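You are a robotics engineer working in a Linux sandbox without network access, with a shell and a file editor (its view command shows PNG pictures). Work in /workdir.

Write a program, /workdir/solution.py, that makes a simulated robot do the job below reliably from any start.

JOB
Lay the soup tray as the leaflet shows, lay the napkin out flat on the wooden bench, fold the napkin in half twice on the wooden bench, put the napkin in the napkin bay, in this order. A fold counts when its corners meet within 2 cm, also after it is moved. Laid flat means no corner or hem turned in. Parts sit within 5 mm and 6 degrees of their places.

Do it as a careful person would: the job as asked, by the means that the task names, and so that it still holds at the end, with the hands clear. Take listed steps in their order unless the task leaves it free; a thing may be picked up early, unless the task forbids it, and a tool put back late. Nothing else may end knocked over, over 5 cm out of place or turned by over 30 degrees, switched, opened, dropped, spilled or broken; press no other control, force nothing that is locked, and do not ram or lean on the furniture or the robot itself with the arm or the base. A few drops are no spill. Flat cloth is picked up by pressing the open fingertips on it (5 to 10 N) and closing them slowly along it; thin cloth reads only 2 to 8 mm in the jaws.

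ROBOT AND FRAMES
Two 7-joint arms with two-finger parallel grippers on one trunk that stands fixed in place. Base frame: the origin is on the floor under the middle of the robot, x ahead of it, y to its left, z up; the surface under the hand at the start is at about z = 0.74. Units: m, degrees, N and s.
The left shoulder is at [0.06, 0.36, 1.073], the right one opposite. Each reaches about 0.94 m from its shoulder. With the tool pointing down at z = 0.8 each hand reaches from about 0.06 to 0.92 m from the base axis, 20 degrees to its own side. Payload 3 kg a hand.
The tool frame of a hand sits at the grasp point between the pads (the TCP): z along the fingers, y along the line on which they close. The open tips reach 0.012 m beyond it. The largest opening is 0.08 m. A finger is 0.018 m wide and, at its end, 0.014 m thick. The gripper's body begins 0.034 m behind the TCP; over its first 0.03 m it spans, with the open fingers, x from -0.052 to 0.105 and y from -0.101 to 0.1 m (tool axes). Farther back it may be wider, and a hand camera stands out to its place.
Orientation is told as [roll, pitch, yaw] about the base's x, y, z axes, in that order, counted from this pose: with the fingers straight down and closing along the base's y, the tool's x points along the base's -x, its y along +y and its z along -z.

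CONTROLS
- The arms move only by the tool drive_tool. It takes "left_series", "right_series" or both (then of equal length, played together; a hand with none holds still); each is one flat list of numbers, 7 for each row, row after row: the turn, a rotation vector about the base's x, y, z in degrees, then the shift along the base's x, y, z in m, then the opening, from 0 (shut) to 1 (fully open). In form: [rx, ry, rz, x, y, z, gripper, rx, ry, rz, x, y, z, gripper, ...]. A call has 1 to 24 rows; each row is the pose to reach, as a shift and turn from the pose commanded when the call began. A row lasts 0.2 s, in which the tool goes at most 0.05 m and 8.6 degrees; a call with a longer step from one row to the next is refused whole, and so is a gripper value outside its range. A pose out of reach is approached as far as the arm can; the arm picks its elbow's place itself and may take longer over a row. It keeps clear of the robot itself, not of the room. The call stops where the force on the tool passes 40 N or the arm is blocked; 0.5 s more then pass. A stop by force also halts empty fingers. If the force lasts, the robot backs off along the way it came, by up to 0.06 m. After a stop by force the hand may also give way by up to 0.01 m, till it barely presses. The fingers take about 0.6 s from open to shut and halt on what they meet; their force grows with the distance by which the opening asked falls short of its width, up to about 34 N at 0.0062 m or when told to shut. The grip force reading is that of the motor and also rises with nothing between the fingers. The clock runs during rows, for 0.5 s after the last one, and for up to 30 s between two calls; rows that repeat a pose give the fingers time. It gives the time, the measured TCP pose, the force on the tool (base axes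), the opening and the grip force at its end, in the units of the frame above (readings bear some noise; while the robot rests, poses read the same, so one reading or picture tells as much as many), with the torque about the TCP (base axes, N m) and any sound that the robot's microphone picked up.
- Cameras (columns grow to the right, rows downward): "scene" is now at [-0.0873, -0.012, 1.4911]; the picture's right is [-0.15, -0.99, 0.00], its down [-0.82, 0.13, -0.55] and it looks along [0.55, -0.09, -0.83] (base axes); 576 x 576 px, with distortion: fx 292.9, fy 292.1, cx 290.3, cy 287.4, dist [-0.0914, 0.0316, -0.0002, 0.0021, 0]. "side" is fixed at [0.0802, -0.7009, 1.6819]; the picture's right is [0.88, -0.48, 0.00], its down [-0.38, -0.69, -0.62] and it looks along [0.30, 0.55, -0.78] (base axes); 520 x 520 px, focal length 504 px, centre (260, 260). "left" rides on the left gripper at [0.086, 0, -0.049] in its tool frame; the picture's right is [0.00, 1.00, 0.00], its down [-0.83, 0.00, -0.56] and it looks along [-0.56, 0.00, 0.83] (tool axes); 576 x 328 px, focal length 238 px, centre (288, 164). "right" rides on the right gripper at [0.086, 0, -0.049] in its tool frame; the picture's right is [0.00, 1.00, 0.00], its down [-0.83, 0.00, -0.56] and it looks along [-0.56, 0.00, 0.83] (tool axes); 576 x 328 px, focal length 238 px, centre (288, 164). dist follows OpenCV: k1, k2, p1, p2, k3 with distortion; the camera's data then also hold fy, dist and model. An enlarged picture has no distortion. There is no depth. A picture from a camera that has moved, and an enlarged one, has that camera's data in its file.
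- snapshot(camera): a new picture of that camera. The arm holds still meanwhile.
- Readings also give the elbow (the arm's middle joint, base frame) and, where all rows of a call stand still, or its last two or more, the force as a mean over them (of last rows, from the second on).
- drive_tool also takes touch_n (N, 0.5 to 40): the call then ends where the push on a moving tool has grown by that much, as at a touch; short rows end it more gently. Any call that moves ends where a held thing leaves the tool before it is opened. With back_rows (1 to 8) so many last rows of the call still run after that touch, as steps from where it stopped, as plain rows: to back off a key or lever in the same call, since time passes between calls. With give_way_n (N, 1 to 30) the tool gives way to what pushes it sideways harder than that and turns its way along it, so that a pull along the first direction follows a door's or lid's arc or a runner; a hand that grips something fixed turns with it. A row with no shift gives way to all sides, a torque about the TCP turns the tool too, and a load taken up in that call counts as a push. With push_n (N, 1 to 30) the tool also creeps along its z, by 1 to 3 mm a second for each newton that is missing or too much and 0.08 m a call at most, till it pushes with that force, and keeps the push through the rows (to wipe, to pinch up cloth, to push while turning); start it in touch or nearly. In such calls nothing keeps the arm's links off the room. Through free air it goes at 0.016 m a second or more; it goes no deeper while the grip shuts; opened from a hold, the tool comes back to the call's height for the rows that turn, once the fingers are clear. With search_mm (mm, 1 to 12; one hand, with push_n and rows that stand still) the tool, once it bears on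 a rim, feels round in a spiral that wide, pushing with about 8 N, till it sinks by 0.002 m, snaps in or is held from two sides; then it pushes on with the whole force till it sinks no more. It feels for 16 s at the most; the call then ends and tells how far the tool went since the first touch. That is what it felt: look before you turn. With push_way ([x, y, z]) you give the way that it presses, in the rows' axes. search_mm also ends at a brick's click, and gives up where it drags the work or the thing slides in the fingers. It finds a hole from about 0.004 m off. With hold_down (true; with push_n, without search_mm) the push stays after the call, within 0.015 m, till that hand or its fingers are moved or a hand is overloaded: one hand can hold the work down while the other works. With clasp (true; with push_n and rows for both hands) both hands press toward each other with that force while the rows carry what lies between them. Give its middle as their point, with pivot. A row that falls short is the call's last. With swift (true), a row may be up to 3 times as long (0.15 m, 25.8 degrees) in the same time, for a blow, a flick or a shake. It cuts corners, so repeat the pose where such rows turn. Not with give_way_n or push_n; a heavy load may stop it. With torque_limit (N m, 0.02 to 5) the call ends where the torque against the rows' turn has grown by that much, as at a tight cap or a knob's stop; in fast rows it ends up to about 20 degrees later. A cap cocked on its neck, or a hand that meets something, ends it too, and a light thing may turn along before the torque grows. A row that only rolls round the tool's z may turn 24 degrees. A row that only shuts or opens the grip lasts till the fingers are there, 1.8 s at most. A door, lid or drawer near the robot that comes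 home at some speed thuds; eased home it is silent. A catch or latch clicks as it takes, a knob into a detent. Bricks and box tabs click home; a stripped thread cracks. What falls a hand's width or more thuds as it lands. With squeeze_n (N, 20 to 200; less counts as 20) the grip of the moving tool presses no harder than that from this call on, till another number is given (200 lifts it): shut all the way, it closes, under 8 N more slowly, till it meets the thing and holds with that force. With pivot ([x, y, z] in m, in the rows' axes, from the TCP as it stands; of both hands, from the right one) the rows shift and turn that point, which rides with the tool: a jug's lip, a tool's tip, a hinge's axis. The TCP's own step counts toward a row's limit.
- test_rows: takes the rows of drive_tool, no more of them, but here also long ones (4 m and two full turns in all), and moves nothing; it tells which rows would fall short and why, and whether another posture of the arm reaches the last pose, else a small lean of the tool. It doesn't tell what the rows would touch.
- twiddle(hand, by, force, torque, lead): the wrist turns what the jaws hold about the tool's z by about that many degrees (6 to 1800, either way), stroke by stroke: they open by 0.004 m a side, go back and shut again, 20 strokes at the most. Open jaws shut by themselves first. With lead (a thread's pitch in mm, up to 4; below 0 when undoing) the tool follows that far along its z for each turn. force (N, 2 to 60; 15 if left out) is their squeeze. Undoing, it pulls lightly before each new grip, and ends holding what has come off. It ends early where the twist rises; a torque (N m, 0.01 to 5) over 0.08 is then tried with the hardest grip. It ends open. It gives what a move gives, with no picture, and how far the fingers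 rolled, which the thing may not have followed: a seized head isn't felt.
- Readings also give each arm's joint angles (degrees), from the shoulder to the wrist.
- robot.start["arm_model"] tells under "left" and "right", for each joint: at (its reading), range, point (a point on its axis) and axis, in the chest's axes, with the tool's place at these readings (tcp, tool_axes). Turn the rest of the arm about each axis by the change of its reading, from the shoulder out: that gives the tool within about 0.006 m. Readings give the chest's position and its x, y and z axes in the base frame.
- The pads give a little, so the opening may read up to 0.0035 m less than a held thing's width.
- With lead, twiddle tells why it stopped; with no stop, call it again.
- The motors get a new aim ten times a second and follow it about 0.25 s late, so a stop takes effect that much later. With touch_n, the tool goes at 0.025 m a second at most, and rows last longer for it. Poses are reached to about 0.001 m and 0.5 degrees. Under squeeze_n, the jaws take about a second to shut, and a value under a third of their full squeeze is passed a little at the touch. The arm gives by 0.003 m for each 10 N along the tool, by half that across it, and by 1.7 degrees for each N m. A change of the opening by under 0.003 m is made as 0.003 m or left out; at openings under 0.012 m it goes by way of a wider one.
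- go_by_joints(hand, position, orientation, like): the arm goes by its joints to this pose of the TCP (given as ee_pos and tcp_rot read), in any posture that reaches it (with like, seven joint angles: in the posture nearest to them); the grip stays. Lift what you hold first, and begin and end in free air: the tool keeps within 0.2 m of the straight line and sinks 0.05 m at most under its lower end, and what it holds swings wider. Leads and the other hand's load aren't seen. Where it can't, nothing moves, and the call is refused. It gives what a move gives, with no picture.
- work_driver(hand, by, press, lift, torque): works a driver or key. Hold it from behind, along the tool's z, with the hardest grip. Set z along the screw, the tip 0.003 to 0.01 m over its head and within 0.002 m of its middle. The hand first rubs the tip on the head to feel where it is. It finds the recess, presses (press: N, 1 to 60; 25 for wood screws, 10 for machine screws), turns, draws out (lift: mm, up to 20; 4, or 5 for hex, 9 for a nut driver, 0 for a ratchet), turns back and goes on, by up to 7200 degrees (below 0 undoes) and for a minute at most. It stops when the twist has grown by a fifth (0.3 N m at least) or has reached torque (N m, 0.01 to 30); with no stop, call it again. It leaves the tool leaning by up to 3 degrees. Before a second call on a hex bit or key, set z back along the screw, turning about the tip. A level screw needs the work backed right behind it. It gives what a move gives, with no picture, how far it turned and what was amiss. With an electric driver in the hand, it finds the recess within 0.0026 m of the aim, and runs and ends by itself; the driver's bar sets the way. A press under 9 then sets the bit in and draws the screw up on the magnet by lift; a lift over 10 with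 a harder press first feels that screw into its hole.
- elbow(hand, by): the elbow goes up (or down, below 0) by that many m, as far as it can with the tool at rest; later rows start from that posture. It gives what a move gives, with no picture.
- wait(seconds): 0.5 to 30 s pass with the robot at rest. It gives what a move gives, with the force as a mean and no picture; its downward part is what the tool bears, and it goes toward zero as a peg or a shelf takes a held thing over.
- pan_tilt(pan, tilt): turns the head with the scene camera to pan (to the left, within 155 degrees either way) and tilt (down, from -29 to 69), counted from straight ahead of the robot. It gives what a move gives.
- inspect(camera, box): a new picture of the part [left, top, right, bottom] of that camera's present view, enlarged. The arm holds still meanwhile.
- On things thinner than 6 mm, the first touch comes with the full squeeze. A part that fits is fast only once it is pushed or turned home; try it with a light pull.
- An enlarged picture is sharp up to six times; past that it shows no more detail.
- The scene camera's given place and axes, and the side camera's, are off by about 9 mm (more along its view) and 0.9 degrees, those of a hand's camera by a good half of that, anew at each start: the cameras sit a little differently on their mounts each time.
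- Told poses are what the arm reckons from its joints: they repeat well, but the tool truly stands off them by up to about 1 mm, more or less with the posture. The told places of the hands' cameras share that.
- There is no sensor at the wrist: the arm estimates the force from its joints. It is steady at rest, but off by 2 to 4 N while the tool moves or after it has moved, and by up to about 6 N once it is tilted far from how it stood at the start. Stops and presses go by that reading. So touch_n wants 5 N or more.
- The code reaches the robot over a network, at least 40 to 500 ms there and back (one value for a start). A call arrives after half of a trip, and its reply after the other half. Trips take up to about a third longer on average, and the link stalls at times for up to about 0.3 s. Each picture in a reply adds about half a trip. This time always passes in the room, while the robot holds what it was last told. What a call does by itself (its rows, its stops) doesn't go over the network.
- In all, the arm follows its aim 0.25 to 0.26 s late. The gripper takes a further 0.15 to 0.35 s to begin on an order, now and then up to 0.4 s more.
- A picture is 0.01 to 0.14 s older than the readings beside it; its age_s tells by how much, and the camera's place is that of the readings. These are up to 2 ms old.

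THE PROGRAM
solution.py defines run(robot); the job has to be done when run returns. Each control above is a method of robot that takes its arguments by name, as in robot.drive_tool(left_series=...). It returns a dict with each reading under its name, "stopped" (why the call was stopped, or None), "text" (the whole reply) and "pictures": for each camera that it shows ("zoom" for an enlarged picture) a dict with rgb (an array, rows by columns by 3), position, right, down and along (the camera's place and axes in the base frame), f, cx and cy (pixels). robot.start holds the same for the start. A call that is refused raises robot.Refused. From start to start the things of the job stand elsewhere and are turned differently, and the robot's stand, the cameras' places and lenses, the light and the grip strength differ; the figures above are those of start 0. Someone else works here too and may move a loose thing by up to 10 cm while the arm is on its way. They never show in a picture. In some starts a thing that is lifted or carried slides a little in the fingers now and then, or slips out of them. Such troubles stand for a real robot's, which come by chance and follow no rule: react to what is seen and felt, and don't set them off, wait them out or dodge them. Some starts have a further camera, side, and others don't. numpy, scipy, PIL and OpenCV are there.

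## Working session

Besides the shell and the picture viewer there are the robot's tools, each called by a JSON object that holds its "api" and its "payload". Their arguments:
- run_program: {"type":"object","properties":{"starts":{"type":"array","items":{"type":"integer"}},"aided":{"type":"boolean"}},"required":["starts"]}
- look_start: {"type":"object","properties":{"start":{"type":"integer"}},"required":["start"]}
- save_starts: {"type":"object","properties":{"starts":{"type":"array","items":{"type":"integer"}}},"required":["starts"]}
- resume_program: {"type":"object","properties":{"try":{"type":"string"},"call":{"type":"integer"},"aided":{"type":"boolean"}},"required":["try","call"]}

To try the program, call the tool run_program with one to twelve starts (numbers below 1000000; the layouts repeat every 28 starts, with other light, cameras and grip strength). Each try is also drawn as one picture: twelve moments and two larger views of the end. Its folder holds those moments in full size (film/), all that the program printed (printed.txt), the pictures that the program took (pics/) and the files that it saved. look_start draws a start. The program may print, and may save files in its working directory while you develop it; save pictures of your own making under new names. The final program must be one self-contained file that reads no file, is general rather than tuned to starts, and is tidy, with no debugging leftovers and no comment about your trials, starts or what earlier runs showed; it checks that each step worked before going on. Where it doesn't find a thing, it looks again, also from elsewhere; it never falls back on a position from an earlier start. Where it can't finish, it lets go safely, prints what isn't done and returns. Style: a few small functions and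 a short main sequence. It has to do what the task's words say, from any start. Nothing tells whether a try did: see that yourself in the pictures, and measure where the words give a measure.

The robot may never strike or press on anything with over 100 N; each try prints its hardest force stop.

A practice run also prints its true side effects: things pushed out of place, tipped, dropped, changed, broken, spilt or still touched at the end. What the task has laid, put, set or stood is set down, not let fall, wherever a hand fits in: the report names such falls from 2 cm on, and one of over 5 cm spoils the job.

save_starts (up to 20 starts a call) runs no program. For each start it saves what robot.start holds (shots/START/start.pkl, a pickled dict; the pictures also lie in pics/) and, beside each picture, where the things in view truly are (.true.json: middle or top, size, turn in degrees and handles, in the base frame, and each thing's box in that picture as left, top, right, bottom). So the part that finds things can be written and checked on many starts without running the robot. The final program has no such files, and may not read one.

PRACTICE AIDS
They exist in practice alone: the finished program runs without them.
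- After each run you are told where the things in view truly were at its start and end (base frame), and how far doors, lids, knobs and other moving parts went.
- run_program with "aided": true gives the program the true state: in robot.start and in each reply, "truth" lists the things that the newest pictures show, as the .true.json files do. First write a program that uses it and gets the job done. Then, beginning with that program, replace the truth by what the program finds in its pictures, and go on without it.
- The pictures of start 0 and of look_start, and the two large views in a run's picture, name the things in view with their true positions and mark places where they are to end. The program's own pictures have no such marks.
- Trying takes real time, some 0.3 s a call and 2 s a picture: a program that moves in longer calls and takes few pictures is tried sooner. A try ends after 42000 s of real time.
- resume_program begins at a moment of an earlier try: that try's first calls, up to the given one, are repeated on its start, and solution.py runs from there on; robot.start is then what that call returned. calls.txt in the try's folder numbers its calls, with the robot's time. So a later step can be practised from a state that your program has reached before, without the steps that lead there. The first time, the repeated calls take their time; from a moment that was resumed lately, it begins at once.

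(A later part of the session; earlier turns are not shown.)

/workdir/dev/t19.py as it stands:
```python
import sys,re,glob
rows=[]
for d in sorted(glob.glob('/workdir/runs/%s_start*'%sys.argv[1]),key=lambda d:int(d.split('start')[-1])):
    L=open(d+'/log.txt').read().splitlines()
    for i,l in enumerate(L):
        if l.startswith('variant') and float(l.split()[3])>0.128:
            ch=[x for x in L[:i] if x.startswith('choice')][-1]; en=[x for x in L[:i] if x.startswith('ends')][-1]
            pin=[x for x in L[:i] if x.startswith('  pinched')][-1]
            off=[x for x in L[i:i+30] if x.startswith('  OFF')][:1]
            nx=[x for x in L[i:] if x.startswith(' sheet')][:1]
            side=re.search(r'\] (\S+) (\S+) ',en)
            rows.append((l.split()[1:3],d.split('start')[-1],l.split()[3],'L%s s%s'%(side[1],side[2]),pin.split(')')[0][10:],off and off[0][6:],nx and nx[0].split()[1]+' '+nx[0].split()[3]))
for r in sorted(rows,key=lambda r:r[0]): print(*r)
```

{"api": "run_program", "payload": {"starts": [0,1,3,5,7,11,12,13,15,20,21,22], "aided": true}}

```text
start 0: the program ran to its end; ended at 640 s after 340 calls; force stops 2, the hardest at 103 N; side effects: none; picture: runs/073_start0/film.png
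truly, at the start (base frame, m): soup tray middle [0.437, -0.112, 0.751], turned 179.0 degrees; straw bowl stand middle [0.308, -0.379, 0.762], turned -90.0 degrees; clay soup bowl middle [0.313, -0.507, 0.781], turned -90.0 degrees; soup bowl lid middle [0.423, -0.463, 0.771], turned -90.0 degrees; sauce dish middle [0.555, -0.424, 0.767], turned -90.0 degrees; sauce dish middle [0.556, -0.514, 0.767], turned -90.0 degrees; sauce dish middle [0.459, -0.584, 0.762], turned 88.0 degrees; cork coaster middle [0.414, -0.359, 0.757], turned -90.0 degrees; red clay tumbler middle [0.498, -0.358, 0.786], turned -90.0 degrees; salt shaker middle [0.662, -0.369, 0.769], turned -43.0 degrees; napkin middle [0.795, 0.342, 0.754], its own corners [[0.754, 0.314, 0.741], [0.715, 0.382, 0.741], [0.784, 0.447, 0.75], [0.878, 0.253, 0.741]], 35% lying open; wooden bench top [0.63, -0.1, 0.74], turned -90.0 degrees; napkin bay top [0.499, -0.066, 0.746], turned 179.0 degrees; tray leaflet middle [0.782, -0.052, 0.873], turned -92.0 degrees; table ware board middle [0.42, -0.445, 0.745], turned -90.0 degrees
truly, at the end (base frame, m): soup tray middle [0.437, -0.112, 0.751], turned 179.0 degrees; straw bowl stand middle [0.308, -0.379, 0.762], turned -90.0 degrees; clay soup bowl middle [0.313, -0.507, 0.781], turned -90.0 degrees; soup bowl lid middle [0.423, -0.463, 0.771], turned -90.0 degrees; sauce dish middle [0.555, -0.424, 0.767], turned -90.0 degrees; sauce dish middle [0.556, -0.514, 0.767], turned -90.0 degrees; sauce dish middle [0.459, -0.584, 0.762], turned 88.0 degrees; cork coaster middle [0.414, -0.359, 0.757], turned -90.0 degrees; red clay tumbler middle [0.498, -0.358, 0.786], turned -90.0 degrees; salt shaker middle [0.662, -0.369, 0.769], turned -43.0 degrees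; napkin middle [0.498, 0.401, 0.75], its own corners [[0.401, 0.319, 0.741], [0.497, 0.407, 0.756], [0.487, 0.405, 0.757], [0.383, 0.454, 0.741]], 31% lying open; wooden bench top [0.63, -0.1, 0.74], turned -90.0 degrees; napkin bay top [0.499, -0.066, 0.746], turned 179.0 degrees; table ware board middle [0.42, -0.445, 0.745], turned -90.0 degrees; yellow t-shirt middle [0.769, -0.635, 0.775], its own corners (two of the hem, then the upper outer ends) [[0.689, -0.63, 0.742], [0.764, -0.612, 0.741], [0.786, -0.733, 0.741], [0.709, -0.562, 0.743]], the middle of its top edge [0.861, -0.687, 0.742], 17% lying open

start 1: the program ran to its end; ended at 671 s after 315 calls; force stops 1, the hardest at 55 N; side effects: none; picture: runs/073_start1/film.png
truly, at the start (base frame, m): soup tray middle [0.436, -0.153, 0.751], turned -178.0 degrees; straw bowl stand middle [0.281, -0.448, 0.762], turned -131.0 degrees; clay soup bowl middle [0.294, -0.688, 0.777], turned -140.0 degrees; soup bowl lid middle [0.443, -0.563, 0.771], turned -90.0 degrees; sauce dish middle [0.644, -0.555, 0.757], turned 13.0 degrees; sauce dish middle [0.577, -0.662, 0.767], turned 66.0 degrees; sauce dish middle [0.498, -0.635, 0.767], turned -90.0 degrees; cork coaster middle [0.43, -0.409, 0.754], turned 9.0 degrees; red clay tumbler middle [0.518, -0.459, 0.786], turned -90.0 degrees; salt shaker middle [0.656, -0.468, 0.769], turned -126.0 degrees; napkin middle [0.785, 0.268, 0.756], its own corners [[0.752, 0.24, 0.741], [0.739, 0.266, 0.772], [0.724, 0.328, 0.741], [0.876, 0.213, 0.741]], 28% lying open; wooden bench top [0.63, -0.2, 0.74], turned -90.0 degrees; napkin bay top [0.497, -0.105, 0.746], turned -178.0 degrees; tray leaflet middle [0.78, -0.171, 0.873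], turned -90.0 degrees; table ware board middle [0.44, -0.545, 0.745], turned -90.0 degrees
truly, at the end (base frame, m): soup tray middle [0.429, -0.163, 0.751], turned -179.0 degrees; straw bowl stand middle [0.281, -0.448, 0.762], turned -131.0 degrees; clay soup bowl middle [0.294, -0.688, 0.777], turned -140.0 degrees; soup bowl lid middle [0.443, -0.563, 0.771], turned -90.0 degrees; sauce dish middle [0.644, -0.555, 0.757], turned 13.0 degrees; sauce dish middle [0.577, -0.662, 0.767], turned 66.0 degrees; sauce dish middle [0.498, -0.635, 0.767], turned -90.0 degrees; cork coaster middle [0.43, -0.409, 0.754], turned 9.0 degrees; red clay tumbler middle [0.518, -0.459, 0.786], turned -90.0 degrees; salt shaker middle [0.656, -0.468, 0.769], turned -126.0 degrees; napkin middle [0.485, 0.282, 0.748], its own corners [[0.441, 0.109, 0.741], [0.453, 0.336, 0.74], [0.62, 0.406, 0.741], [0.393, 0.302, 0.741]], 35% lying open; wooden bench top [0.63, -0.2, 0.74], turned -90.0 degrees; napkin bay top [0.49, -0.115, 0.746], turned -179.0 degrees; tray leaflet middle [0.78, -0.171, 0.873], turned -90.0 degrees

start 3: the program ran to its end; ended at 721 s after 390 calls; force stops 1, the hardest at 48 N; side effects: none; picture: runs/073_start3/film.png
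truly, at the start (base frame, m): soup tray middle [0.492, -0.069, 0.751], turned -87.0 degrees; straw bowl stand middle [0.356, -0.434, 0.762], turned 20.0 degrees; clay soup bowl middle [0.339, -0.6, 0.781], turned -91.0 degrees; soup bowl lid middle [0.493, -0.513, 0.771], turned -90.0 degrees; sauce dish middle [0.715, -0.531, 0.757], turned -73.0 degrees; sauce dish middle [0.625, -0.565, 0.767], turned -90.0 degrees; sauce dish middle [0.548, -0.585, 0.767], turned -90.0 degrees; cork coaster middle [0.484, -0.409, 0.757], turned -90.0 degrees; red clay tumbler middle [0.7, -0.407, 0.776], turned 179.0 degrees; salt shaker middle [0.556, -0.427, 0.779], turned 12.0 degrees; napkin middle [0.81, 0.344, 0.754], its own corners [[0.778, 0.307, 0.741], [0.721, 0.362, 0.741], [0.821, 0.453, 0.741], [0.91, 0.265, 0.741]], 38% lying open; wooden bench top [0.68, -0.15, 0.74], turned -90.0 degrees; napkin bay top [0.442, -0.009, 0.746], turned -87.0 degrees; table ware board middle [0.49, -0.495, 0.745], turned -90.0 degrees; tray leaflet middle [0.817, -0.114, 0.873], turned -82.0 degrees
truly, at the end (base frame, m): soup tray middle [0.492, -0.069, 0.751], turned -87.0 degrees; straw bowl stand middle [0.356, -0.434, 0.762], turned 20.0 degrees; clay soup bowl middle [0.339, -0.6, 0.781], turned -91.0 degrees; soup bowl lid middle [0.493, -0.513, 0.771], turned -90.0 degrees; sauce dish middle [0.715, -0.531, 0.757], turned -73.0 degrees; sauce dish middle [0.625, -0.565, 0.767], turned -90.0 degrees; sauce dish middle [0.548, -0.585, 0.767], turned -90.0 degrees; cork coaster middle [0.484, -0.409, 0.757], turned -90.0 degrees; red clay tumbler middle [0.7, -0.407, 0.776], turned 179.0 degrees; salt shaker middle [0.556, -0.427, 0.779], turned 12.0 degrees; napkin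 middle [0.435, -0.009, 0.753], its own corners [[0.365, 0.046, 0.769], [0.38, 0.055, 0.749], [0.382, 0.065, 0.749], [0.394, 0.084, 0.749]], 24% lying open; wooden bench top [0.68, -0.15, 0.74], turned -90.0 degrees; napkin bay top [0.442, -0.009, 0.746], turned -87.0 degrees; table ware board middle [0.49, -0.495, 0.745], turned -90.0 degrees; tray leaflet middle [0.817, -0.114, 0.873], turned -82.0 degrees

start 5: the program ran to its end; ended at 628 s after 253 calls; force stops 0; side effects: none; picture: runs/073_start5/film.png
truly, at the start (base frame, m): soup tray middle [0.422, -0.096, 0.751], turned -95.0 degrees; straw bowl stand middle [0.294, -0.4, 0.762], turned 126.0 degrees; clay soup bowl middle [0.288, -0.564, 0.781], turned -72.0 degrees; soup bowl lid middle [0.443, -0.463, 0.771], turned -90.0 degrees; sauce dish middle [0.658, -0.497, 0.757], turned -161.0 degrees; sauce dish middle [0.572, -0.581, 0.762], turned 173.0 degrees; sauce dish middle [0.392, -0.589, 0.763], turned 172.0 degrees; cork coaster middle [0.459, -0.348, 0.757], turned 71.0 degrees; red clay tumbler middle [0.584, -0.498, 0.786], turned -1.0 degrees; salt shaker middle [0.671, -0.373, 0.769], turned 136.0 degrees; napkin middle [0.798, 0.344, 0.754], its own corners [[0.763, 0.317, 0.741], [0.714, 0.378, 0.742], [0.771, 0.426, 0.744], [0.888, 0.259, 0.741]], 34% lying open; wooden bench top [0.63, -0.1, 0.74], turned -90.0 degrees; napkin bay top [0.381, -0.03, 0.746], turned -95.0 degrees; tray leaflet middle [0.706, -0.007, 0.873], turned -91.0 degrees; table ware board middle [0.44, -0.445, 0.745], turned -90.0 degrees
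truly, at the end (base frame, m): soup tray middle [0.422, -0.096, 0.751], turned -95.0 degrees; straw bowl stand middle [0.294, -0.4, 0.762], turned 126.0 degrees; clay soup bowl middle [0.288, -0.564, 0.781], turned -72.0 degrees; soup bowl lid middle [0.443, -0.463, 0.771], turned -90.0 degrees; sauce dish middle [0.658, -0.497, 0.757], turned -161.0 degrees; sauce dish middle [0.572, -0.581, 0.762], turned 173.0 degrees; sauce dish middle [0.392, -0.589, 0.763], turned 172.0 degrees; cork coaster middle [0.459, -0.348, 0.757], turned 71.0 degrees; red clay tumbler middle [0.584, -0.498, 0.786], turned -1.0 degrees; salt shaker middle [0.671, -0.373, 0.769], turned 136.0 degrees; napkin middle [0.458, 0.399, 0.746], its own corners [[0.633, 0.489, 0.741], [0.529, 0.34, 0.743], [0.296, 0.351, 0.741], [0.52, 0.286, 0.741]], 44% lying open; wooden bench top [0.63, -0.1, 0.74], turned -90.0 degrees; napkin bay top [0.381, -0.03, 0.746], turned -95.0 degrees; table ware board middle [0.44, -0.445, 0.745], turned -90.0 degrees; tray leaflet middle [0.706, -0.007, 0.873], turned -91.0 degrees

start 7: the program ran to its end; ended at 733 s after 320 calls; force stops 0; side effects: none; picture: runs/073_start7/film.png
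truly, at the start (base frame, m): soup tray middle [0.43, -0.229, 0.751], turned 174.0 degrees; straw bowl stand middle [0.281, -0.474, 0.762], turned -120.0 degrees; clay soup bowl middle [0.307, -0.649, 0.781], turned 22.0 degrees; soup bowl lid middle [0.443, -0.563, 0.771], turned -90.0 degrees; sauce dish middle [0.636, -0.483, 0.757], turned 121.0 degrees; sauce dish middle [0.575, -0.615, 0.767], turned -90.0 degrees; sauce dish middle [0.498, -0.635, 0.767], turned -90.0 degrees; cork coaster middle [0.407, -0.458, 0.757], turned 45.0 degrees; red clay tumbler middle [0.518, -0.459, 0.786], turned -90.0 degrees; salt shaker middle [0.671, -0.554, 0.769], turned 79.0 degrees; napkin middle [0.759, 0.253, 0.754], its own corners [[0.721, 0.243, 0.741], [0.693, 0.318, 0.745], [0.721, 0.322, 0.746], [0.822, 0.145, 0.741]], 29% lying open; wooden bench top [0.63, -0.2, 0.74], turned -90.0 degrees; napkin bay top [0.497, -0.188, 0.746], turned 174.0 degrees; table ware board middle [0.44, -0.545, 0.745], turned -90.0 degrees; tray leaflet middle [0.753, -0.102, 0.873], turned -92.0 degrees
truly, at the end (base frame, m): soup tray middle [0.43, -0.229, 0.751], turned 174.0 degrees; straw bowl stand middle [0.281, -0.474, 0.762], turned -120.0 degrees; clay soup bowl middle [0.307, -0.649, 0.781], turned 22.0 degrees; soup bowl lid middle [0.443, -0.563, 0.771], turned -90.0 degrees; sauce dish middle [0.636, -0.483, 0.757], turned 121.0 degrees; sauce dish middle [0.575, -0.615, 0.767], turned -90.0 degrees; sauce dish middle [0.498, -0.635, 0.767], turned -90.0 degrees; cork coaster middle [0.407, -0.458, 0.757], turned 45.0 degrees; red clay tumbler middle [0.518, -0.459, 0.786], turned -90.0 degrees; salt shaker middle [0.671, -0.554, 0.769], turned 79.0 degrees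; napkin middle [0.505, -0.185, 0.754], its own corners [[0.567, -0.103, 0.747], [0.563, -0.122, 0.749], [0.564, -0.119, 0.748], [0.562, -0.102, 0.747]], 24% lying open; wooden bench top [0.63, -0.2, 0.74], turned -90.0 degrees; napkin bay top [0.497, -0.188, 0.746], turned 174.0 degrees; table ware board middle [0.44, -0.545, 0.745], turned -90.0 degrees; tray leaflet middle [0.753, -0.102, 0.873], turned -92.0 degrees

start 11: the program ran to its end; ended at 642 s after 311 calls; force stops 0; side effects: none; picture: runs/073_start11/film.png
truly, at the start (base frame, m): soup tray middle [0.439, 0.071, 0.751], turned -75.0 degrees; straw bowl stand middle [0.305, -0.295, 0.762], turned -86.0 degrees; clay soup bowl middle [0.296, -0.448, 0.781], turned -156.0 degrees; soup bowl lid middle [0.425, -0.371, 0.771], turned -86.0 degrees; sauce dish middle [0.566, -0.275, 0.767], turned 21.0 degrees; sauce dish middle [0.56, -0.415, 0.767], turned -86.0 degrees; sauce dish middle [0.553, -0.487, 0.757], turned 91.0 degrees; cork coaster middle [0.409, -0.268, 0.757], turned -86.0 degrees; red clay tumbler middle [0.489, -0.255, 0.786], turned 1.0 degrees; salt shaker middle [0.648, -0.347, 0.769], turned -42.0 degrees; napkin middle [0.774, 0.465, 0.754], its own corners [[0.736, 0.44, 0.741], [0.692, 0.497, 0.753], [0.79, 0.607, 0.741], [0.866, 0.376, 0.741]], 37% lying open; wooden bench top [0.63, 0.0, 0.74], turned -90.0 degrees; napkin bay top [0.377, 0.119, 0.746], turned -75.0 degrees; tray leaflet middle [0.778, 0.003, 0.873], turned -88.0 degrees; table ware board middle [0.421, -0.354, 0.745], turned -86.0 degrees
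truly, at the end (base frame, m): soup tray middle [0.439, 0.071, 0.751], turned -75.0 degrees; straw bowl stand middle [0.305, -0.295, 0.762], turned -86.0 degrees; clay soup bowl middle [0.296, -0.448, 0.781], turned -156.0 degrees; soup bowl lid middle [0.425, -0.371, 0.771], turned -86.0 degrees; sauce dish middle [0.566, -0.275, 0.767], turned 21.0 degrees; sauce dish middle [0.56, -0.415, 0.767], turned -86.0 degrees; sauce dish middle [0.553, -0.487, 0.757], turned 91.0 degrees; cork coaster middle [0.409, -0.268, 0.757], turned -86.0 degrees; red clay tumbler middle [0.489, -0.255, 0.786], turned 1.0 degrees; salt shaker middle [0.648, -0.347, 0.769], turned -42.0 degrees; napkin middle [0.434, 0.516, 0.752], its own corners [[0.357, 0.389, 0.741], [0.499, 0.435, 0.744], [0.516, 0.519, 0.741], [0.408, 0.444, 0.755]], 31% lying open; wooden bench top [0.63, 0.0, 0.74], turned -90.0 degrees; napkin bay top [0.377, 0.119, 0.746], turned -75.0 degrees; table ware board middle [0.421, -0.354, 0.745], turned -86.0 degrees

start 12: the program ran to its end; ended at 627 s after 312 calls; force stops 0; side effects: none; picture: runs/073_start12/film.png
truly, at the start (base frame, m): soup tray middle [0.433, -0.073, 0.751], turned 5.0 degrees; straw bowl stand middle [0.305, -0.374, 0.762], turned 52.0 degrees; clay soup bowl middle [0.305, -0.55, 0.781], turned 17.0 degrees; soup bowl lid middle [0.443, -0.463, 0.771], turned -90.0 degrees; sauce dish middle [0.602, -0.441, 0.767], turned 36.0 degrees; sauce dish middle [0.547, -0.539, 0.767], turned 5.0 degrees; sauce dish middle [0.464, -0.589, 0.757], turned 120.0 degrees; cork coaster middle [0.425, -0.344, 0.757], turned 43.0 degrees; red clay tumbler middle [0.518, -0.359, 0.786], turned -90.0 degrees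; salt shaker middle [0.646, -0.365, 0.756], turned 85.0 degrees; napkin middle [0.852, 0.368, 0.756], its own corners [[0.838, 0.331, 0.741], [0.773, 0.366, 0.748], [0.772, 0.421, 0.743], [0.939, 0.353, 0.741]], 27% lying open; wooden bench top [0.63, -0.1, 0.74], turned -90.0 degrees; napkin bay top [0.375, -0.125, 0.746], turned 5.0 degrees; tray leaflet middle [0.768, -0.049, 0.873], turned -81.0 degrees; table ware board middle [0.44, -0.445, 0.745], turned -90.0 degrees
truly, at the end (base frame, m): soup tray middle [0.433, -0.073, 0.751], turned 5.0 degrees; straw bowl stand middle [0.305, -0.374, 0.762], turned 52.0 degrees; clay soup bowl middle [0.305, -0.55, 0.781], turned 17.0 degrees; soup bowl lid middle [0.443, -0.463, 0.771], turned -90.0 degrees; sauce dish middle [0.602, -0.441, 0.767], turned 36.0 degrees; sauce dish middle [0.547, -0.539, 0.767], turned 5.0 degrees; sauce dish middle [0.464, -0.589, 0.757], turned 120.0 degrees; cork coaster middle [0.425, -0.344, 0.757], turned 43.0 degrees; red clay tumbler middle [0.518, -0.359, 0.786], turned -90.0 degrees; salt shaker middle [0.646, -0.365, 0.756], turned 85.0 degrees; napkin middle [0.455, 0.266, 0.743], its own corners [[0.611, 0.162, 0.741], [0.336, 0.12, 0.741], [0.292, 0.395, 0.746], [0.575, 0.404, 0.741]], 87% lying open; wooden bench top [0.63, -0.1, 0.74], turned -90.0 degrees; napkin bay top [0.375, -0.125, 0.746], turned 5.0 degrees; table ware board middle [0.44, -0.445, 0.745], turned -90.0 degrees

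start 13: the program ran to its end; ended at 664 s after 341 calls; force stops 0; side effects: none; picture: runs/073_start13/film.png
truly, at the start (base frame, m): soup tray middle [0.462, -0.02, 0.751], turned 87.0 degrees; straw bowl stand middle [0.328, -0.379, 0.762], turned -90.0 degrees; clay soup bowl middle [0.284, -0.579, 0.778], turned 178.0 degrees; soup bowl lid middle [0.443, -0.463, 0.771], turned -90.0 degrees; sauce dish middle [0.681, -0.464, 0.757], turned 21.0 degrees; sauce dish middle [0.541, -0.559, 0.767], turned 68.0 degrees; sauce dish middle [0.413, -0.584, 0.762], turned -105.0 degrees; cork coaster middle [0.434, -0.359, 0.757], turned -90.0 degrees; red clay tumbler middle [0.518, -0.359, 0.786], turned -90.0 degrees; salt shaker middle [0.65, -0.393, 0.757], turned 80.0 degrees; napkin middle [0.815, 0.351, 0.755], its own corners [[0.795, 0.305, 0.741], [0.729, 0.351, 0.741], [0.773, 0.383, 0.772], [0.936, 0.32, 0.742]], 33% lying open; wooden bench top [0.63, -0.1, 0.74], turned -90.0 degrees; napkin bay top [0.505, -0.085, 0.746], turned 87.0 degrees; tray leaflet middle [0.773, -0.177, 0.873], turned -94.0 degrees; table ware board middle [0.44, -0.445, 0.745], turned -90.0 degrees
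truly, at the end (base frame, m): soup tray middle [0.462, -0.02, 0.751], turned 87.0 degrees; straw bowl stand middle [0.328, -0.379, 0.762], turned -90.0 degrees; clay soup bowl middle [0.284, -0.579, 0.778], turned 178.0 degrees; soup bowl lid middle [0.443, -0.463, 0.771], turned -90.0 degrees; sauce dish middle [0.681, -0.464, 0.757], turned 21.0 degrees; sauce dish middle [0.541, -0.559, 0.767], turned 68.0 degrees; sauce dish middle [0.413, -0.584, 0.762], turned -105.0 degrees; cork coaster middle [0.434, -0.359, 0.757], turned -90.0 degrees; red clay tumbler middle [0.518, -0.359, 0.786], turned -90.0 degrees; salt shaker middle [0.65, -0.393, 0.757], turned 80.0 degrees; napkin middle [0.501, -0.082, 0.753], its own corners [[0.431, -0.142, 0.748], [0.428, -0.164, 0.747], [0.435, -0.161, 0.748], [0.451, -0.122, 0.756]], 24% lying open; wooden bench top [0.63, -0.1, 0.74], turned -90.0 degrees; napkin bay top [0.505, -0.085, 0.746], turned 87.0 degrees; tray leaflet middle [0.773, -0.177, 0.873], turned -94.0 degrees; table ware board middle [0.44, -0.445, 0.745], turned -90.0 degrees; yellow t-shirt middle [0.769, -0.635, 0.775], its own corners (two of the hem, then the upper outer ends) [[0.689, -0.63, 0.742], [0.764, -0.612, 0.741], [0.786, -0.733, 0.741], [0.709, -0.562, 0.743]], the middle of its top edge [0.861, -0.687, 0.742], 17% lying open

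start 15: the program ran to its end; ended at 554 s after 297 calls; force stops 0; side effects: none; picture: runs/073_start15/film.png
truly, at the start (base frame, m): soup tray middle [0.434, -0.018, 0.751], turned 180.0 degrees; straw bowl stand middle [0.313, -0.355, 0.762], turned 7.0 degrees; clay soup bowl middle [0.335, -0.506, 0.781], turned -90.0 degrees; soup bowl lid middle [0.446, -0.463, 0.771], turned -90.0 degrees; sauce dish middle [0.584, -0.436, 0.767], turned 104.0 degrees; sauce dish middle [0.578, -0.515, 0.767], turned -90.0 degrees; sauce dish middle [0.473, -0.583, 0.762], turned -125.0 degrees; cork coaster middle [0.454, -0.337, 0.757], turned 110.0 degrees; red clay tumbler middle [0.675, -0.489, 0.776], turned 44.0 degrees; salt shaker middle [0.582, -0.275, 0.756], turned 3.0 degrees; napkin middle [0.821, 0.38, 0.758], its own corners [[0.789, 0.348, 0.74], [0.735, 0.403, 0.741], [0.85, 0.467, 0.741], [0.892, 0.295, 0.741]], 27% lying open; wooden bench top [0.63, -0.1, 0.74], turned -90.0 degrees; napkin bay top [0.496, 0.028, 0.746], turned 180.0 degrees; tray leaflet middle [0.777, -0.057, 0.873], turned -81.0 degrees; table ware board middle [0.444, -0.445, 0.745], turned -90.0 degrees
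truly, at the end (base frame, m): soup tray middle [0.434, -0.018, 0.751], turned 180.0 degrees; straw bowl stand middle [0.313, -0.355, 0.762], turned 7.0 degrees; clay soup bowl middle [0.335, -0.506, 0.781], turned -90.0 degrees; soup bowl lid middle [0.446, -0.463, 0.771], turned -90.0 degrees; sauce dish middle [0.584, -0.436, 0.767], turned 104.0 degrees; sauce dish middle [0.578, -0.515, 0.767], turned -90.0 degrees; sauce dish middle [0.473, -0.583, 0.762], turned -125.0 degrees; cork coaster middle [0.454, -0.337, 0.757], turned 110.0 degrees; red clay tumbler middle [0.675, -0.489, 0.776], turned 44.0 degrees; salt shaker middle [0.582, -0.275, 0.756], turned 3.0 degrees; napkin middle [0.49, 0.026, 0.752], its own corners [[0.425, 0.099, 0.747], [0.437, 0.124, 0.748], [0.422, 0.071, 0.753], [0.422, 0.096, 0.748]], 26% lying open; wooden bench top [0.63, -0.1, 0.74], turned -90.0 degrees; napkin bay top [0.496, 0.028, 0.746], turned 180.0 degrees; tray leaflet middle [0.777, -0.057, 0.873], turned -81.0 degrees; table ware board middle [0.444, -0.445, 0.745], turned -90.0 degrees; yellow t-shirt middle [0.769, -0.635, 0.775], its own corners (two of the hem, then the upper outer ends) [[0.689, -0.63, 0.742], [0.764, -0.612, 0.741], [0.786, -0.733, 0.741], [0.709, -0.562, 0.743]], the middle of its top edge [0.861, -0.687, 0.742], 17% lying open

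start 20: the program ran to its end; ended at 712 s after 353 calls; force stops 2, the hardest at 60 N; side effects: none; picture: runs/073_start20/film.png
truly, at the start (base frame, m): soup tray middle [0.401, -0.097, 0.751], turned -90.0 degrees; straw bowl stand middle [0.328, -0.379, 0.762], turned -90.0 degrees; clay soup bowl middle [0.295, -0.545, 0.781], turned 60.0 degrees; soup bowl lid middle [0.443, -0.463, 0.771], turned -90.0 degrees; sauce dish middle [0.621, -0.424, 0.762], turned 4.0 degrees; sauce dish middle [0.575, -0.515, 0.767], turned -90.0 degrees; sauce dish middle [0.561, -0.589, 0.757], turned -17.0 degrees; cork coaster middle [0.434, -0.359, 0.757], turned -90.0 degrees; red clay tumbler middle [0.517, -0.347, 0.786], turned -98.0 degrees; salt shaker middle [0.633, -0.359, 0.769], turned 24.0 degrees; napkin middle [0.793, 0.403, 0.756], its own corners [[0.775, 0.363, 0.74], [0.707, 0.397, 0.743], [0.737, 0.426, 0.757], [0.906, 0.36, 0.741]], 31% lying open; wooden bench top [0.63, -0.1, 0.74], turned -90.0 degrees; napkin bay top [0.354, -0.035, 0.746], turned -90.0 degrees; tray leaflet middle [0.767, -0.072, 0.873], turned -85.0 degrees; table ware board middle [0.44, -0.445, 0.745], turned -90.0 degrees
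truly, at the end (base frame, m): soup tray middle [0.401, -0.097, 0.751], turned -90.0 degrees; straw bowl stand middle [0.328, -0.379, 0.762], turned -90.0 degrees; clay soup bowl middle [0.295, -0.545, 0.781], turned 60.0 degrees; soup bowl lid middle [0.443, -0.463, 0.771], turned -90.0 degrees; sauce dish middle [0.621, -0.424, 0.762], turned 4.0 degrees; sauce dish middle [0.575, -0.515, 0.767], turned -90.0 degrees; sauce dish middle [0.561, -0.589, 0.757], turned -17.0 degrees; cork coaster middle [0.434, -0.359, 0.757], turned -90.0 degrees; red clay tumbler middle [0.517, -0.347, 0.786], turned -98.0 degrees; salt shaker middle [0.633, -0.359, 0.769], turned 24.0 degrees; napkin middle [0.358, -0.033, 0.757], its own corners [[0.399, 0.058, 0.747], [0.415, 0.043, 0.755], [0.412, 0.049, 0.747], [0.418, 0.011, 0.747]], 23% lying open; wooden bench top [0.63, -0.1, 0.74], turned -90.0 degrees; napkin bay top [0.354, -0.035, 0.746], turned -90.0 degrees; table ware board middle [0.44, -0.445, 0.745], turned -90.0 degrees; tray leaflet middle [0.767, -0.072, 0.873], turned -85.0 degrees; yellow t-shirt middle [0.769, -0.635, 0.775], its own corners (two of the hem, then the upper outer ends) [[0.688, -0.63, 0.742], [0.764, -0.612, 0.741], [0.785, -0.733, 0.741], [0.708, -0.562, 0.743]], the middle of its top edge [0.861, -0.687, 0.742], 17% lying open

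start 21: the program ran to its end; ended at 630 s after 303 calls; force stops 0; side effects: none; picture: runs/073_start21/film.png
truly, at the start (base frame, m): soup tray middle [0.446, -0.054, 0.751], turned 100.0 degrees; straw bowl stand middle [0.318, -0.383, 0.762], turned -88.0 degrees; clay soup bowl middle [0.327, -0.511, 0.781], turned -88.0 degrees; soup bowl lid middle [0.436, -0.462, 0.771], turned -88.0 degrees; sauce dish middle [0.654, -0.365, 0.757], turned -71.0 degrees; sauce dish middle [0.57, -0.509, 0.767], turned -88.0 degrees; sauce dish middle [0.458, -0.588, 0.757], turned 119.0 degrees; cork coaster middle [0.423, -0.359, 0.757], turned -88.0 degrees; red clay tumbler middle [0.507, -0.356, 0.786], turned -88.0 degrees; salt shaker middle [0.572, -0.349, 0.779], turned -88.0 degrees; napkin middle [0.81, 0.37, 0.757], its own corners [[0.773, 0.35, 0.741], [0.748, 0.422, 0.741], [0.787, 0.449, 0.743], [0.862, 0.271, 0.741]], 29% lying open; wooden bench top [0.63, -0.1, 0.74], turned -90.0 degrees; napkin bay top [0.503, -0.107, 0.746], turned 100.0 degrees; tray leaflet middle [0.783, -0.066, 0.873], turned -100.0 degrees; table ware board middle [0.433, -0.444, 0.745], turned -88.0 degrees
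truly, at the end (base frame, m): soup tray middle [0.446, -0.054, 0.751], turned 100.0 degrees; straw bowl stand middle [0.318, -0.383, 0.762], turned -88.0 degrees; clay soup bowl middle [0.327, -0.511, 0.781], turned -88.0 degrees; soup bowl lid middle [0.436, -0.462, 0.771], turned -88.0 degrees; sauce dish middle [0.654, -0.365, 0.757], turned -71.0 degrees; sauce dish middle [0.57, -0.509, 0.767], turned -88.0 degrees; sauce dish middle [0.458, -0.588, 0.757], turned 119.0 degrees; cork coaster middle [0.423, -0.359, 0.757], turned -88.0 degrees; red clay tumbler middle [0.507, -0.356, 0.786], turned -88.0 degrees; salt shaker middle [0.572, -0.349, 0.779], turned -88.0 degrees; napkin middle [0.624, 0.282, 0.744], its own corners [[0.81, 0.362, 0.741], [0.683, 0.105, 0.741], [0.443, 0.196, 0.745], [0.57, 0.41, 0.741]], 84% lying open; wooden bench top [0.63, -0.1, 0.74], turned -90.0 degrees; napkin bay top [0.503, -0.107, 0.746], turned 100.0 degrees; table ware board middle [0.433, -0.444, 0.745], turned -88.0 degrees

start 22: the program ran to its end; ended at 635 s after 304 calls; force stops 1, the hardest at 71 N; side effects: none; picture: runs/073_start22/film.png
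truly, at the start (base frame, m): soup tray middle [0.479, -0.099, 0.751], turned 107.0 degrees; straw bowl stand middle [0.378, -0.379, 0.762], turned -90.0 degrees; clay soup bowl middle [0.382, -0.507, 0.781], turned -90.0 degrees; soup bowl lid middle [0.493, -0.463, 0.771], turned -90.0 degrees; sauce dish middle [0.625, -0.425, 0.767], turned -90.0 degrees; sauce dish middle [0.615, -0.555, 0.767], turned 92.0 degrees; sauce dish middle [0.548, -0.535, 0.767], turned -90.0 degrees; cork coaster middle [0.484, -0.359, 0.757], turned -90.0 degrees; red clay tumbler middle [0.721, -0.405, 0.776], turned 157.0 degrees; salt shaker middle [0.679, -0.492, 0.769], turned 6.0 degrees; napkin middle [0.812, 0.377, 0.757], its own corners [[0.798, 0.33, 0.74], [0.737, 0.368, 0.742], [0.76, 0.524, 0.741], [0.913, 0.341, 0.741]], 33% lying open; wooden bench top [0.68, -0.1, 0.74], turned -90.0 degrees; napkin bay top [0.541, -0.145, 0.746], turned 107.0 degrees; tray leaflet middle [0.807, -0.134, 0.873], turned -96.0 degrees; table ware board middle [0.49, -0.445, 0.745], turned -90.0 degrees
truly, at the end (base frame, m): soup tray middle [0.479, -0.099, 0.751], turned 107.0 degrees; straw bowl stand middle [0.378, -0.379, 0.762], turned -90.0 degrees; clay soup bowl middle [0.382, -0.507, 0.781], turned -90.0 degrees; soup bowl lid middle [0.493, -0.463, 0.771], turned -90.0 degrees; sauce dish middle [0.625, -0.425, 0.767], turned -90.0 degrees; sauce dish middle [0.615, -0.555, 0.767], turned 92.0 degrees; sauce dish middle [0.548, -0.535, 0.767], turned -90.0 degrees; cork coaster middle [0.484, -0.359, 0.757], turned -90.0 degrees; red clay tumbler middle [0.721, -0.405, 0.776], turned 157.0 degrees; salt shaker middle [0.679, -0.492, 0.769], turned 6.0 degrees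; napkin middle [0.497, 0.383, 0.747], its own corners [[0.44, 0.291, 0.741], [0.426, 0.3, 0.741], [0.419, 0.328, 0.741], [0.443, 0.333, 0.742]], 27% lying open; wooden bench top [0.68, -0.1, 0.74], turned -90.0 degrees; napkin bay top [0.541, -0.145, 0.746], turned 107.0 degrees; table ware board middle [0.49, -0.445, 0.745], turned -90.0 degrees
```

```bash
cd /workdir && python tools/seq.py 073 | cut -c1-420; python dev/t19.py 073 | cut -c1-200
```

```text
start0 v11:0.36 1H v12:0.30 2H(sc0.16 L61 s-1 w139 c0 v13:0.35 2H(sc0.16 L84 s1 w143 c0 v14:0.35 2H(sc0.23 L23 s-1 w143 c1 v15:0.71 2H(sc0.29 L-6 s-1 w248 c1 v16:1.00 2H(sc0.39 L56 s1 w272 c2 v19:1.00 **S0 t=354 [300,303,301,296,429,420] v26:0.52 **S1 t=413 [300,27,303,10,304,299] v28:0.27 **S2 t=455 [19,25,5,11,8,25] v30:0.26 **S3 t=504 [14,28,4,14,18,23] v31:0.26 **S3 t=519 [13,28,21,9,20,8] v32:0.26 **S3 t=534 [9,
start1 v11:0.28 1H v12:0.44 2H(sc0.15 L39 s1 w224 c1 v13:0.81 2H(sc0.35 L-2 s-1 w240 c2 v14:0.95 2H(sc0.44 L37 s1 w278 c2 v18:1.01 **S0 t=294 [303,296,304,304,429,425] v25:0.53 **S1 t=362 [27,296,49,299,303,297] v27:0.26 **S2 t=406 [20,14,43,37,8,56] v29:0.26 **S3 t=459 [21,12,53,43,10,63] !the napkin did not come to lie w v31:0.25 1H v32:0.34 2H(sc0.04 L88 s-1 w116 c0 v33:0.31 1H v34:0.25 2H(sc0.07 L56 s1 w143 c0 v3
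start3 v11:0.37 1H v12:0.44 2H(sc0.16 L8 s-1 w119 c1 v13:0.81 2H(sc0.36 L1 s-1 w278 c2 v16:0.98 2H(sc0.39 L79 s1 w274 c2 v19:0.95 2H(sc0.36 L80 s-1 w272 c2 v22:0.93 2H(sc0.42 L75 s1 w261 c2 v25:0.98 **S0 t=364 [300,297,302,305,426,426] !the fingers met something hard v30:0.50 2H(sc0.37 L90 s-1 w277 c1 v31:0.64 2H(sc0.43 L78 s1 w272 c2 v34:0.98 **S0 t=516 [301,300,301,303,427,425] v41:0.52 **S1 t=577 [22,285,26,297,29
start5 v11:0.34 1H v12:0.36 2H(sc0.20 L86 s1 w249 c0 v13:0.47 2H(sc0.14 L73 s-1 w158 c0 !carry v14:0.32 1H v15:0.32 2H(sc0.13 L73 s-1 w121 c0 v16:0.34 2H(sc0.05 L114 s1 w166 c1 v17:0.42 1H v18:0.34 1H v19:0.29 2H(sc0.17 L65 s-1 w144 c0 v20:0.45 2H(sc0.15 L60 s1 w204 c1 v21:0.43
start7 v11:0.28 1H v12:0.26 2H(sc0.11 L65 s1 w179 c0 v13:0.33 2H(sc0.11 L55 s-1 w117 c1 v14:0.34 2H(sc0.25 L5 s-1 w171 c1 v15:0.85 2H(sc0.26 L2 s-1 w186 c1 v16:0.82 2H(sc0.26 L12 s-1 w267 c2 v19:0.90 2H(sc0.44 L58 s1 w276 c2 v22:0.99 **S0 t=538 [303,297,300,302,427,422] v29:0.52 **S1 t=609 [26,288,25,291,299,282] v31:0.26 **S2 t=661 [25,8,14,7,18,20] v33:0.26 **S3 t=722 [20,3,17,5,16,20] !the napkin did not come to l
start11 v11:0.37 1H v12:0.35 2H(sc0.10 L72 s-1 w201 c0 v13:0.37 1H v14:0.37 2H(sc0.05 L80 s-1 w143 c0 v15:0.48 2H(sc0.05 L48 s-1 w172 c0 v16:0.71 2H(sc0.24 L74 s1 w229 c1 v17:0.96 2H(sc0.23 L69 s1 w270 c2 !carry v20:0.21 1H v21:0.35 1H v22:0.32 1H v23:0.27 1H v24:0.30 1H v25:0.36 1H v26:0.26 1H v27:0.31
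start12 v11:0.26 1H v12:0.38 1H v13:0.36 2H(sc0.15 L53 s-1 w136 c0 v14:0.77 2H(sc0.22 L5 s-1 w211 c0 v16:0.92 2H(sc0.38 L8 s-1 w240 c2 v17:0.94 2H(sc0.43 L49 s1 w272 c2 v20:1.01 2H(sc0.43 L38 s-1 w270 c2 !carry v24:0.25 1H v25:0.34 1H v26:0.41 2H(sc0.10 L72 s-1 w157 c0 v27:0.39 2H(sc0.29 L20 s-1 w196 c1 v28:0.84 2H(sc0.17 L80 s-1 w222 c1 v29:0.90
start13 v11:0.34 1H v12:0.53 2H(sc0.24 L32 s1 w235 c0 v13:0.69 2H(sc0.27 L-5 s-1 w265 c2 v16:0.94 2H(sc0.44 L71 s1 w277 c2 v19:0.99 2H(sc0.37 L69 s-1 w277 c2 v22:0.96 2H(sc0.44 L70 s1 w275 c2 v25:0.89 2H(sc0.37 L69 s-1 w277 c2 v28:0.97 2H(sc0.43 L70 s1 w272 c2 v31:1.01 **S0 t=485 [302,302,290,290,425,412] v38:0.53 **S1 t=547 [17,301,45,286,296,293] v40:0.27 **S2 t=588 [13,18,45,28,27,39] v42:0.25 **S3 t=644 [21,7,42,
start15 v11:0.28 1H v12:0.24 1H v13:0.48 2H(sc0.26 L40 s1 w182 c1 v14:0.79 2H(sc0.13 L76 s1 w220 c0 v15:0.97 2H(sc0.40 L69 s-1 w274 c2 v18:1.00 2H(sc0.35 L59 s1 w269 c2 v21:0.98 **S0 t=346 [292,302,296,305,427,418] v28:0.53 **S1 t=406 [25,304,17,302,308,299] v30:0.27 **S2 t=449 [25,9,15,6,21,20] v32:0.27 **S3 t=502 [27,14,15,4,17,27] v33:0.26 **S3 t=520 [27,29,2,2,3,28] v34:0.27 **S3 t=537 [28,44,16,3,16,29] v35:0.27
start20 v11:0.31 1H v12:0.41 2H(sc0.26 L46 s1 w182 c1 v13:0.39 2H(sc0.07 L74 s-1 w198 c0 v14:0.32 2H(sc0.18 L64 s1 w132 c1 v15:0.53 2H(sc0.22 L13 s-1 w131 c1 v16:0.56 2H(sc0.26 L17 s-1 w236 c0 v17:0.63 2H(sc0.17 L15 s-1 w124 c1 v18:0.56 2H(sc0.22 L14 s-1 w283 c1 v19:0.60 2H(sc0.40 L24 s1 w274 c2 v22:1.02 **S0 t=543 [304,302,305,299,429,427] v29:0.52 **S1 t=605 [303,6,306,49,301,309] v31:0.27 **S2 t=648 [14,7,37,48,12
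start21 v11:0.28 1H v12:0.51 2H(sc0.10 L71 s-1 w148 c0 !miss v13:0.52 2H(sc0.20 L71 s-1 w161 c1 v14:0.72 2H(sc0.06 L117 s-1 w141 c1 v15:0.60 1H v16:0.35 2H(sc0.04 L42 s-1 w198 c1 !carry v17:0.24 1H v18:0.32 1H v19:0.35 2H(sc0.05 L44 s1 w122 c0 v20:0.49 2H(sc0.18 L8 s-1 w165 c0 v21:0.76 2H(sc0.13 L5 s-1 w175 c1 v22:0.85 2H(sc0.18 L100 s-1 w253 c1 v23:0.86
start22 v11:0.34 1H v12:0.59 2H(sc0.06 L37 s1 w179 c0 v14:0.77 2H(sc0.18 L25 s-1 w124 c1 v15:0.64 2H(sc0.15 L46 s-1 w179 c2 v16:0.73 2H(sc0.13 L21 s-1 w122 c0 v17:0.61 2H(sc0.18 L-11 s-1 w244 c0 v18:0.84 2H(sc0.35 L66 s1 w255 c1 v19:0.93 2H(sc0.40 L70 s-1 w259 c2 v22:0.95 **S0 t=520 [289,280,297,302,416,410] v29:0.50 **S1 t=586 [30,269,25,290,292,268] v31:0.27 **S2 t=630 [17,29,25,42,43,37] !uneven v32:0.26
['0', '0'] 1 0.1283 L40 s-1 (0.003 0.002 (((8 -11 0)) ((4 8 0))) v14 0.950
['0', '0'] 3 0.1418 L80 s-1 (0.0027 0.002 (((-11 -1 0)) ((-1 1 0))) v16 0.977
['0', '0'] 3 0.1448 L80 s1 (0.002 0.0024 (((5 -6 0)) ((6 -1 1))) v25 0.981
['0', '0'] 7 0.1436 L50 s1 (0.0021 0.0021 (((7 1 0)) ((7 9 0))) v22 0.993
['0', '0'] 13 0.1454 L70 s-1 (0.0019 0.0022 (((7 -1 0)) ((3 20 1))) v16 0.945
['0', '0'] 13 0.146 L70 s1 (0.0022 0.0019 (((-73 4 0)) ((-14 24 0))) v25 0.894
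['0', '0'] 15 0.1431 L60 s1 (0.0027 0.0024 (((-5 4 0)) ((-4 2 0))) v21 0.983
['0', '0'] 20 0.1427 L50 s1 (0.0022 0.0022 (((5 0 0)) ((6 1 0))) v22 1.021
['0', '0'] 22 0.1309 L70 s-1 (0.0078 0.0099 (((-29 -7 0)) ((-42 -6 0))) v18 0.843
['1', '0'] 0 0.1355 L60 s-1 (0.002 0.002 (((-25 10 0)) ((-42 0 0))) v16 1.000
['1', '0'] 0 0.1415 L50 s1 (0.002 0.002 (((-29 -1 1)) ((-27 4 0))) v19 1.000
['1', '0'] 1 0.1453 L40 s1 (0.0022 0.002 (((-26 -1 1)) ((-25 3 0))) v17 1.007
['1', '0'] 3 0.146 L80 s1 (0.002 0.002 (((-44 9 0)) ((-19 28 1))) v19 0.949
['1', '0'] 3 0.1375 L80 s-1 (0.0017 0.002 (((-24 -19 1)) ((-27 -6 0))) v22 0.930
['1', '0'] 3 0.1408 L80 s-1 (0.002 0.002 (() ()) v31 0.639
['1', '0'] 3 0.1458 L80 s1 (0.002 0.002 (((-27 -4 1)) ((-28 7 0))) v34 0.985
['1', '0'] 5 0.1414 L60 s1 (0.002 0.0025 (((-29 -11 0) (-39 -57 0)) ((-43 -13 6) (-69 -15 7))) v13 0.469
['1', '0'] 5 0.1306 L40 s1 (0.0022 0.0085 (() ((-44 23 0))) v21 0.433
['1', '0'] 7 0.1385 L50 s-1 (0.0021 0.0023 (((-26 -2 0)) ((-41 0 0))) v19 0.901
['1', '0'] 12 0.1443 L40 s1 (0.0022 0.0022 (((-27 1 4)) ((-27 3 0))) v20 1.012
['1', '0'] 13 0.132 L80 s1 (0.0037 0.0019 (((-45 27 2)) ((-45 13 0))) v13 0.690
['1', '0'] 13 0.1454 L70 s1 (0.0022 0.0022 (((-45 4 0)) ((-29 7 0))) v19 0.994
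['1', '0'] 13 0.1381 L70 s-1 (0.0019 0.0019 (((-25 -3 1)) ((-24 1 0))) v22 0.964
['1', '0'] 13 0.1375 L70 s-1 (0.0022 0.0019 (((-26 0 1)) ((-24 0 0))) v28 0.970
['1', '0'] 13 0.1455 L70 s1 (0.0019 0.0019 (((-31 -9 0)) ((-46 11 0))) v31 1.010
['1', '0'] 15 0.1401 L60 s-1 (0.0021 0.002 (((-28 -2 0)) ((-27 -6 1))) v18 1.005
['1', '0'] 20 0.146 L50 s-1 (0.0022 0.0019 (() ()) v19 0.604
['1', '0'] 21 0.1362 L60 s-1 (0.009 0.003 (((-47 14 1)) ((-25 11 0))) v23 0.856
['1', '0'] 22 0.1399 L70 s1 (0.002 0.0021 (((-27 12 0)) ((-29 7 0))) v19 0.926
['1', '0'] 22 0.1328 L60 s-1 (0.0027 0.003 (((-34 0 0)) ((-43 0 0))) v22 0.955
```

```bash
cd /workdir && for s in 0 1 3 20 22; do echo == $s; grep -n "force" runs/073_start$s/log.txt | grep -v touch_n | cut -c1-330; done; grep -h TROUBLE runs/073_start*/log.txt | sort | uniq -c; grep -c pinched runs/073_start*/log.txt | tr '\n' ' '
```

```text
== 0
111:  go t=181.8 r=1280 stopped in row 3 (left hand): the force on the tool passed its limit at 53 N (the readings are from after the stop); the commanded pose is now the measured one {'push_n': 20} (l [0.6048 0.4335 0.7546] [-0.1 -8.5 -139.8] err 20.5 [0.2 -0.5 3.4] 0.0058 2.8) (r [0.4941 0.3468 0.7568] [0.1 -15.8 39.8] err 17.
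144:  go t=234.1 r=1678 stopped in row 3 (left hand): the force on the tool passed its limit at 103 N (the readings are from after the stop); the commanded pose is now the measured one {'push_n': 20} (l [0.6054 0.344 0.7554] [-0.1 -12.4 -89.5] err 18.5 [-0.4 0.6 2.5] 0.0125 0.2) (r [0.6056 0.2229 0.7546] [-0.1 -12.1 90.1] err 18
== 1
200:  go t=345.0 r=2200 stopped in row 12 (left hand): the force on the tool passed its limit at 55 N (the readings are from after the stop); the commanded pose is now the measured one {'push_n': 9} (l [0.4922 0.4627 0.7567] [4.7 0 -88.2] err 0.6 [0.8 -2.8 1.2] 0.0357 0.3) (r [0.5031 0.1757 0.7555] [-4.4 -0.3 91.9] err 0.2 [-0.7
== 3
272:  go t=402.1 r=2793 stopped in row 3 (left hand): the force on the tool passed its limit at 48 N (the readings are from after the stop); the commanded pose is now the measured one {'push_n': 9} (l [0.4925 0.4788 0.7553] [5 -0.3 -90.1] err 0.4 [0.5 1.1 1.3] 0.002 32.7) (r [0.4914 0.1929 0.7546] [-5.2 -0.1 89.8] err 0.3 [-1.7 
== 20
81:  go t=142.0 r=870 stopped in row 3 (right hand): the force on the tool passed its limit at 60 N (the readings are from after the stop); the commanded pose is now the measured one {'push_n': 20} (l [0.5328 0.4104 0.7546] [0.6 -4 -130.1] err 19.5 [1.4 0.3 2.6] 0.0122 0.2) (r [0.4168 0.2742 0.755] [0.1 -5 49.9] err 18.2 [-0.4 -
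113:  go t=192.2 r=1354 stopped in row 5 (right hand): the force on the tool passed its limit at 51 N (the readings are from after the stop); the commanded pose is now the measured one {'push_n': 20} (l [0.534 0.4037 0.754] [0.2 -2.7 -79.6] err 13 [-0.5 0.3 4.1] 0.0206 0.2) (r [0.5662 0.2144 0.7551] [-0.2 -3.3 100] err 14.9 [-0.
== 22
223:  go t=394.2 r=2656 stopped in row 3 (left hand): the force on the tool passed its limit at 71 N (the readings are from after the stop); the commanded pose is now the measured one {'push_n': 20} (l [0.721 0.376 0.7534] [0 -0.3 -110.1] err 19 [-1.6 0.6 2.7] 0.0128 0.6) (r [0.6316 0.1304 0.7536] [0 -0.3 69.9] err 18.2 [0.3 0.1
      1 TROUBLE the fingers met something hard
      1 TROUBLE the fingers missed the napkin
      4 TROUBLE the napkin could not be carried
      3 TROUBLE the napkin did not come to lie well in its bay
      1 TROUBLE the napkin is not in its bay
      1 TROUBLE the second fold is not even
runs/073_start0/log.txt:9 runs/073_start1/log.txt:9 runs/073_start11/log.txt:14 runs/073_start12/log.txt:12 runs/073_start13/log.txt:9 runs/073_start15/log.txt:7 runs/073_start20/log.txt:10 runs/073_start21/log.txt:12 runs/073_start22/log.txt:9 runs/073_start3/log.txt:10 runs/073_start5/log.txt:10 runs/073_start7/log.txt:8 
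```

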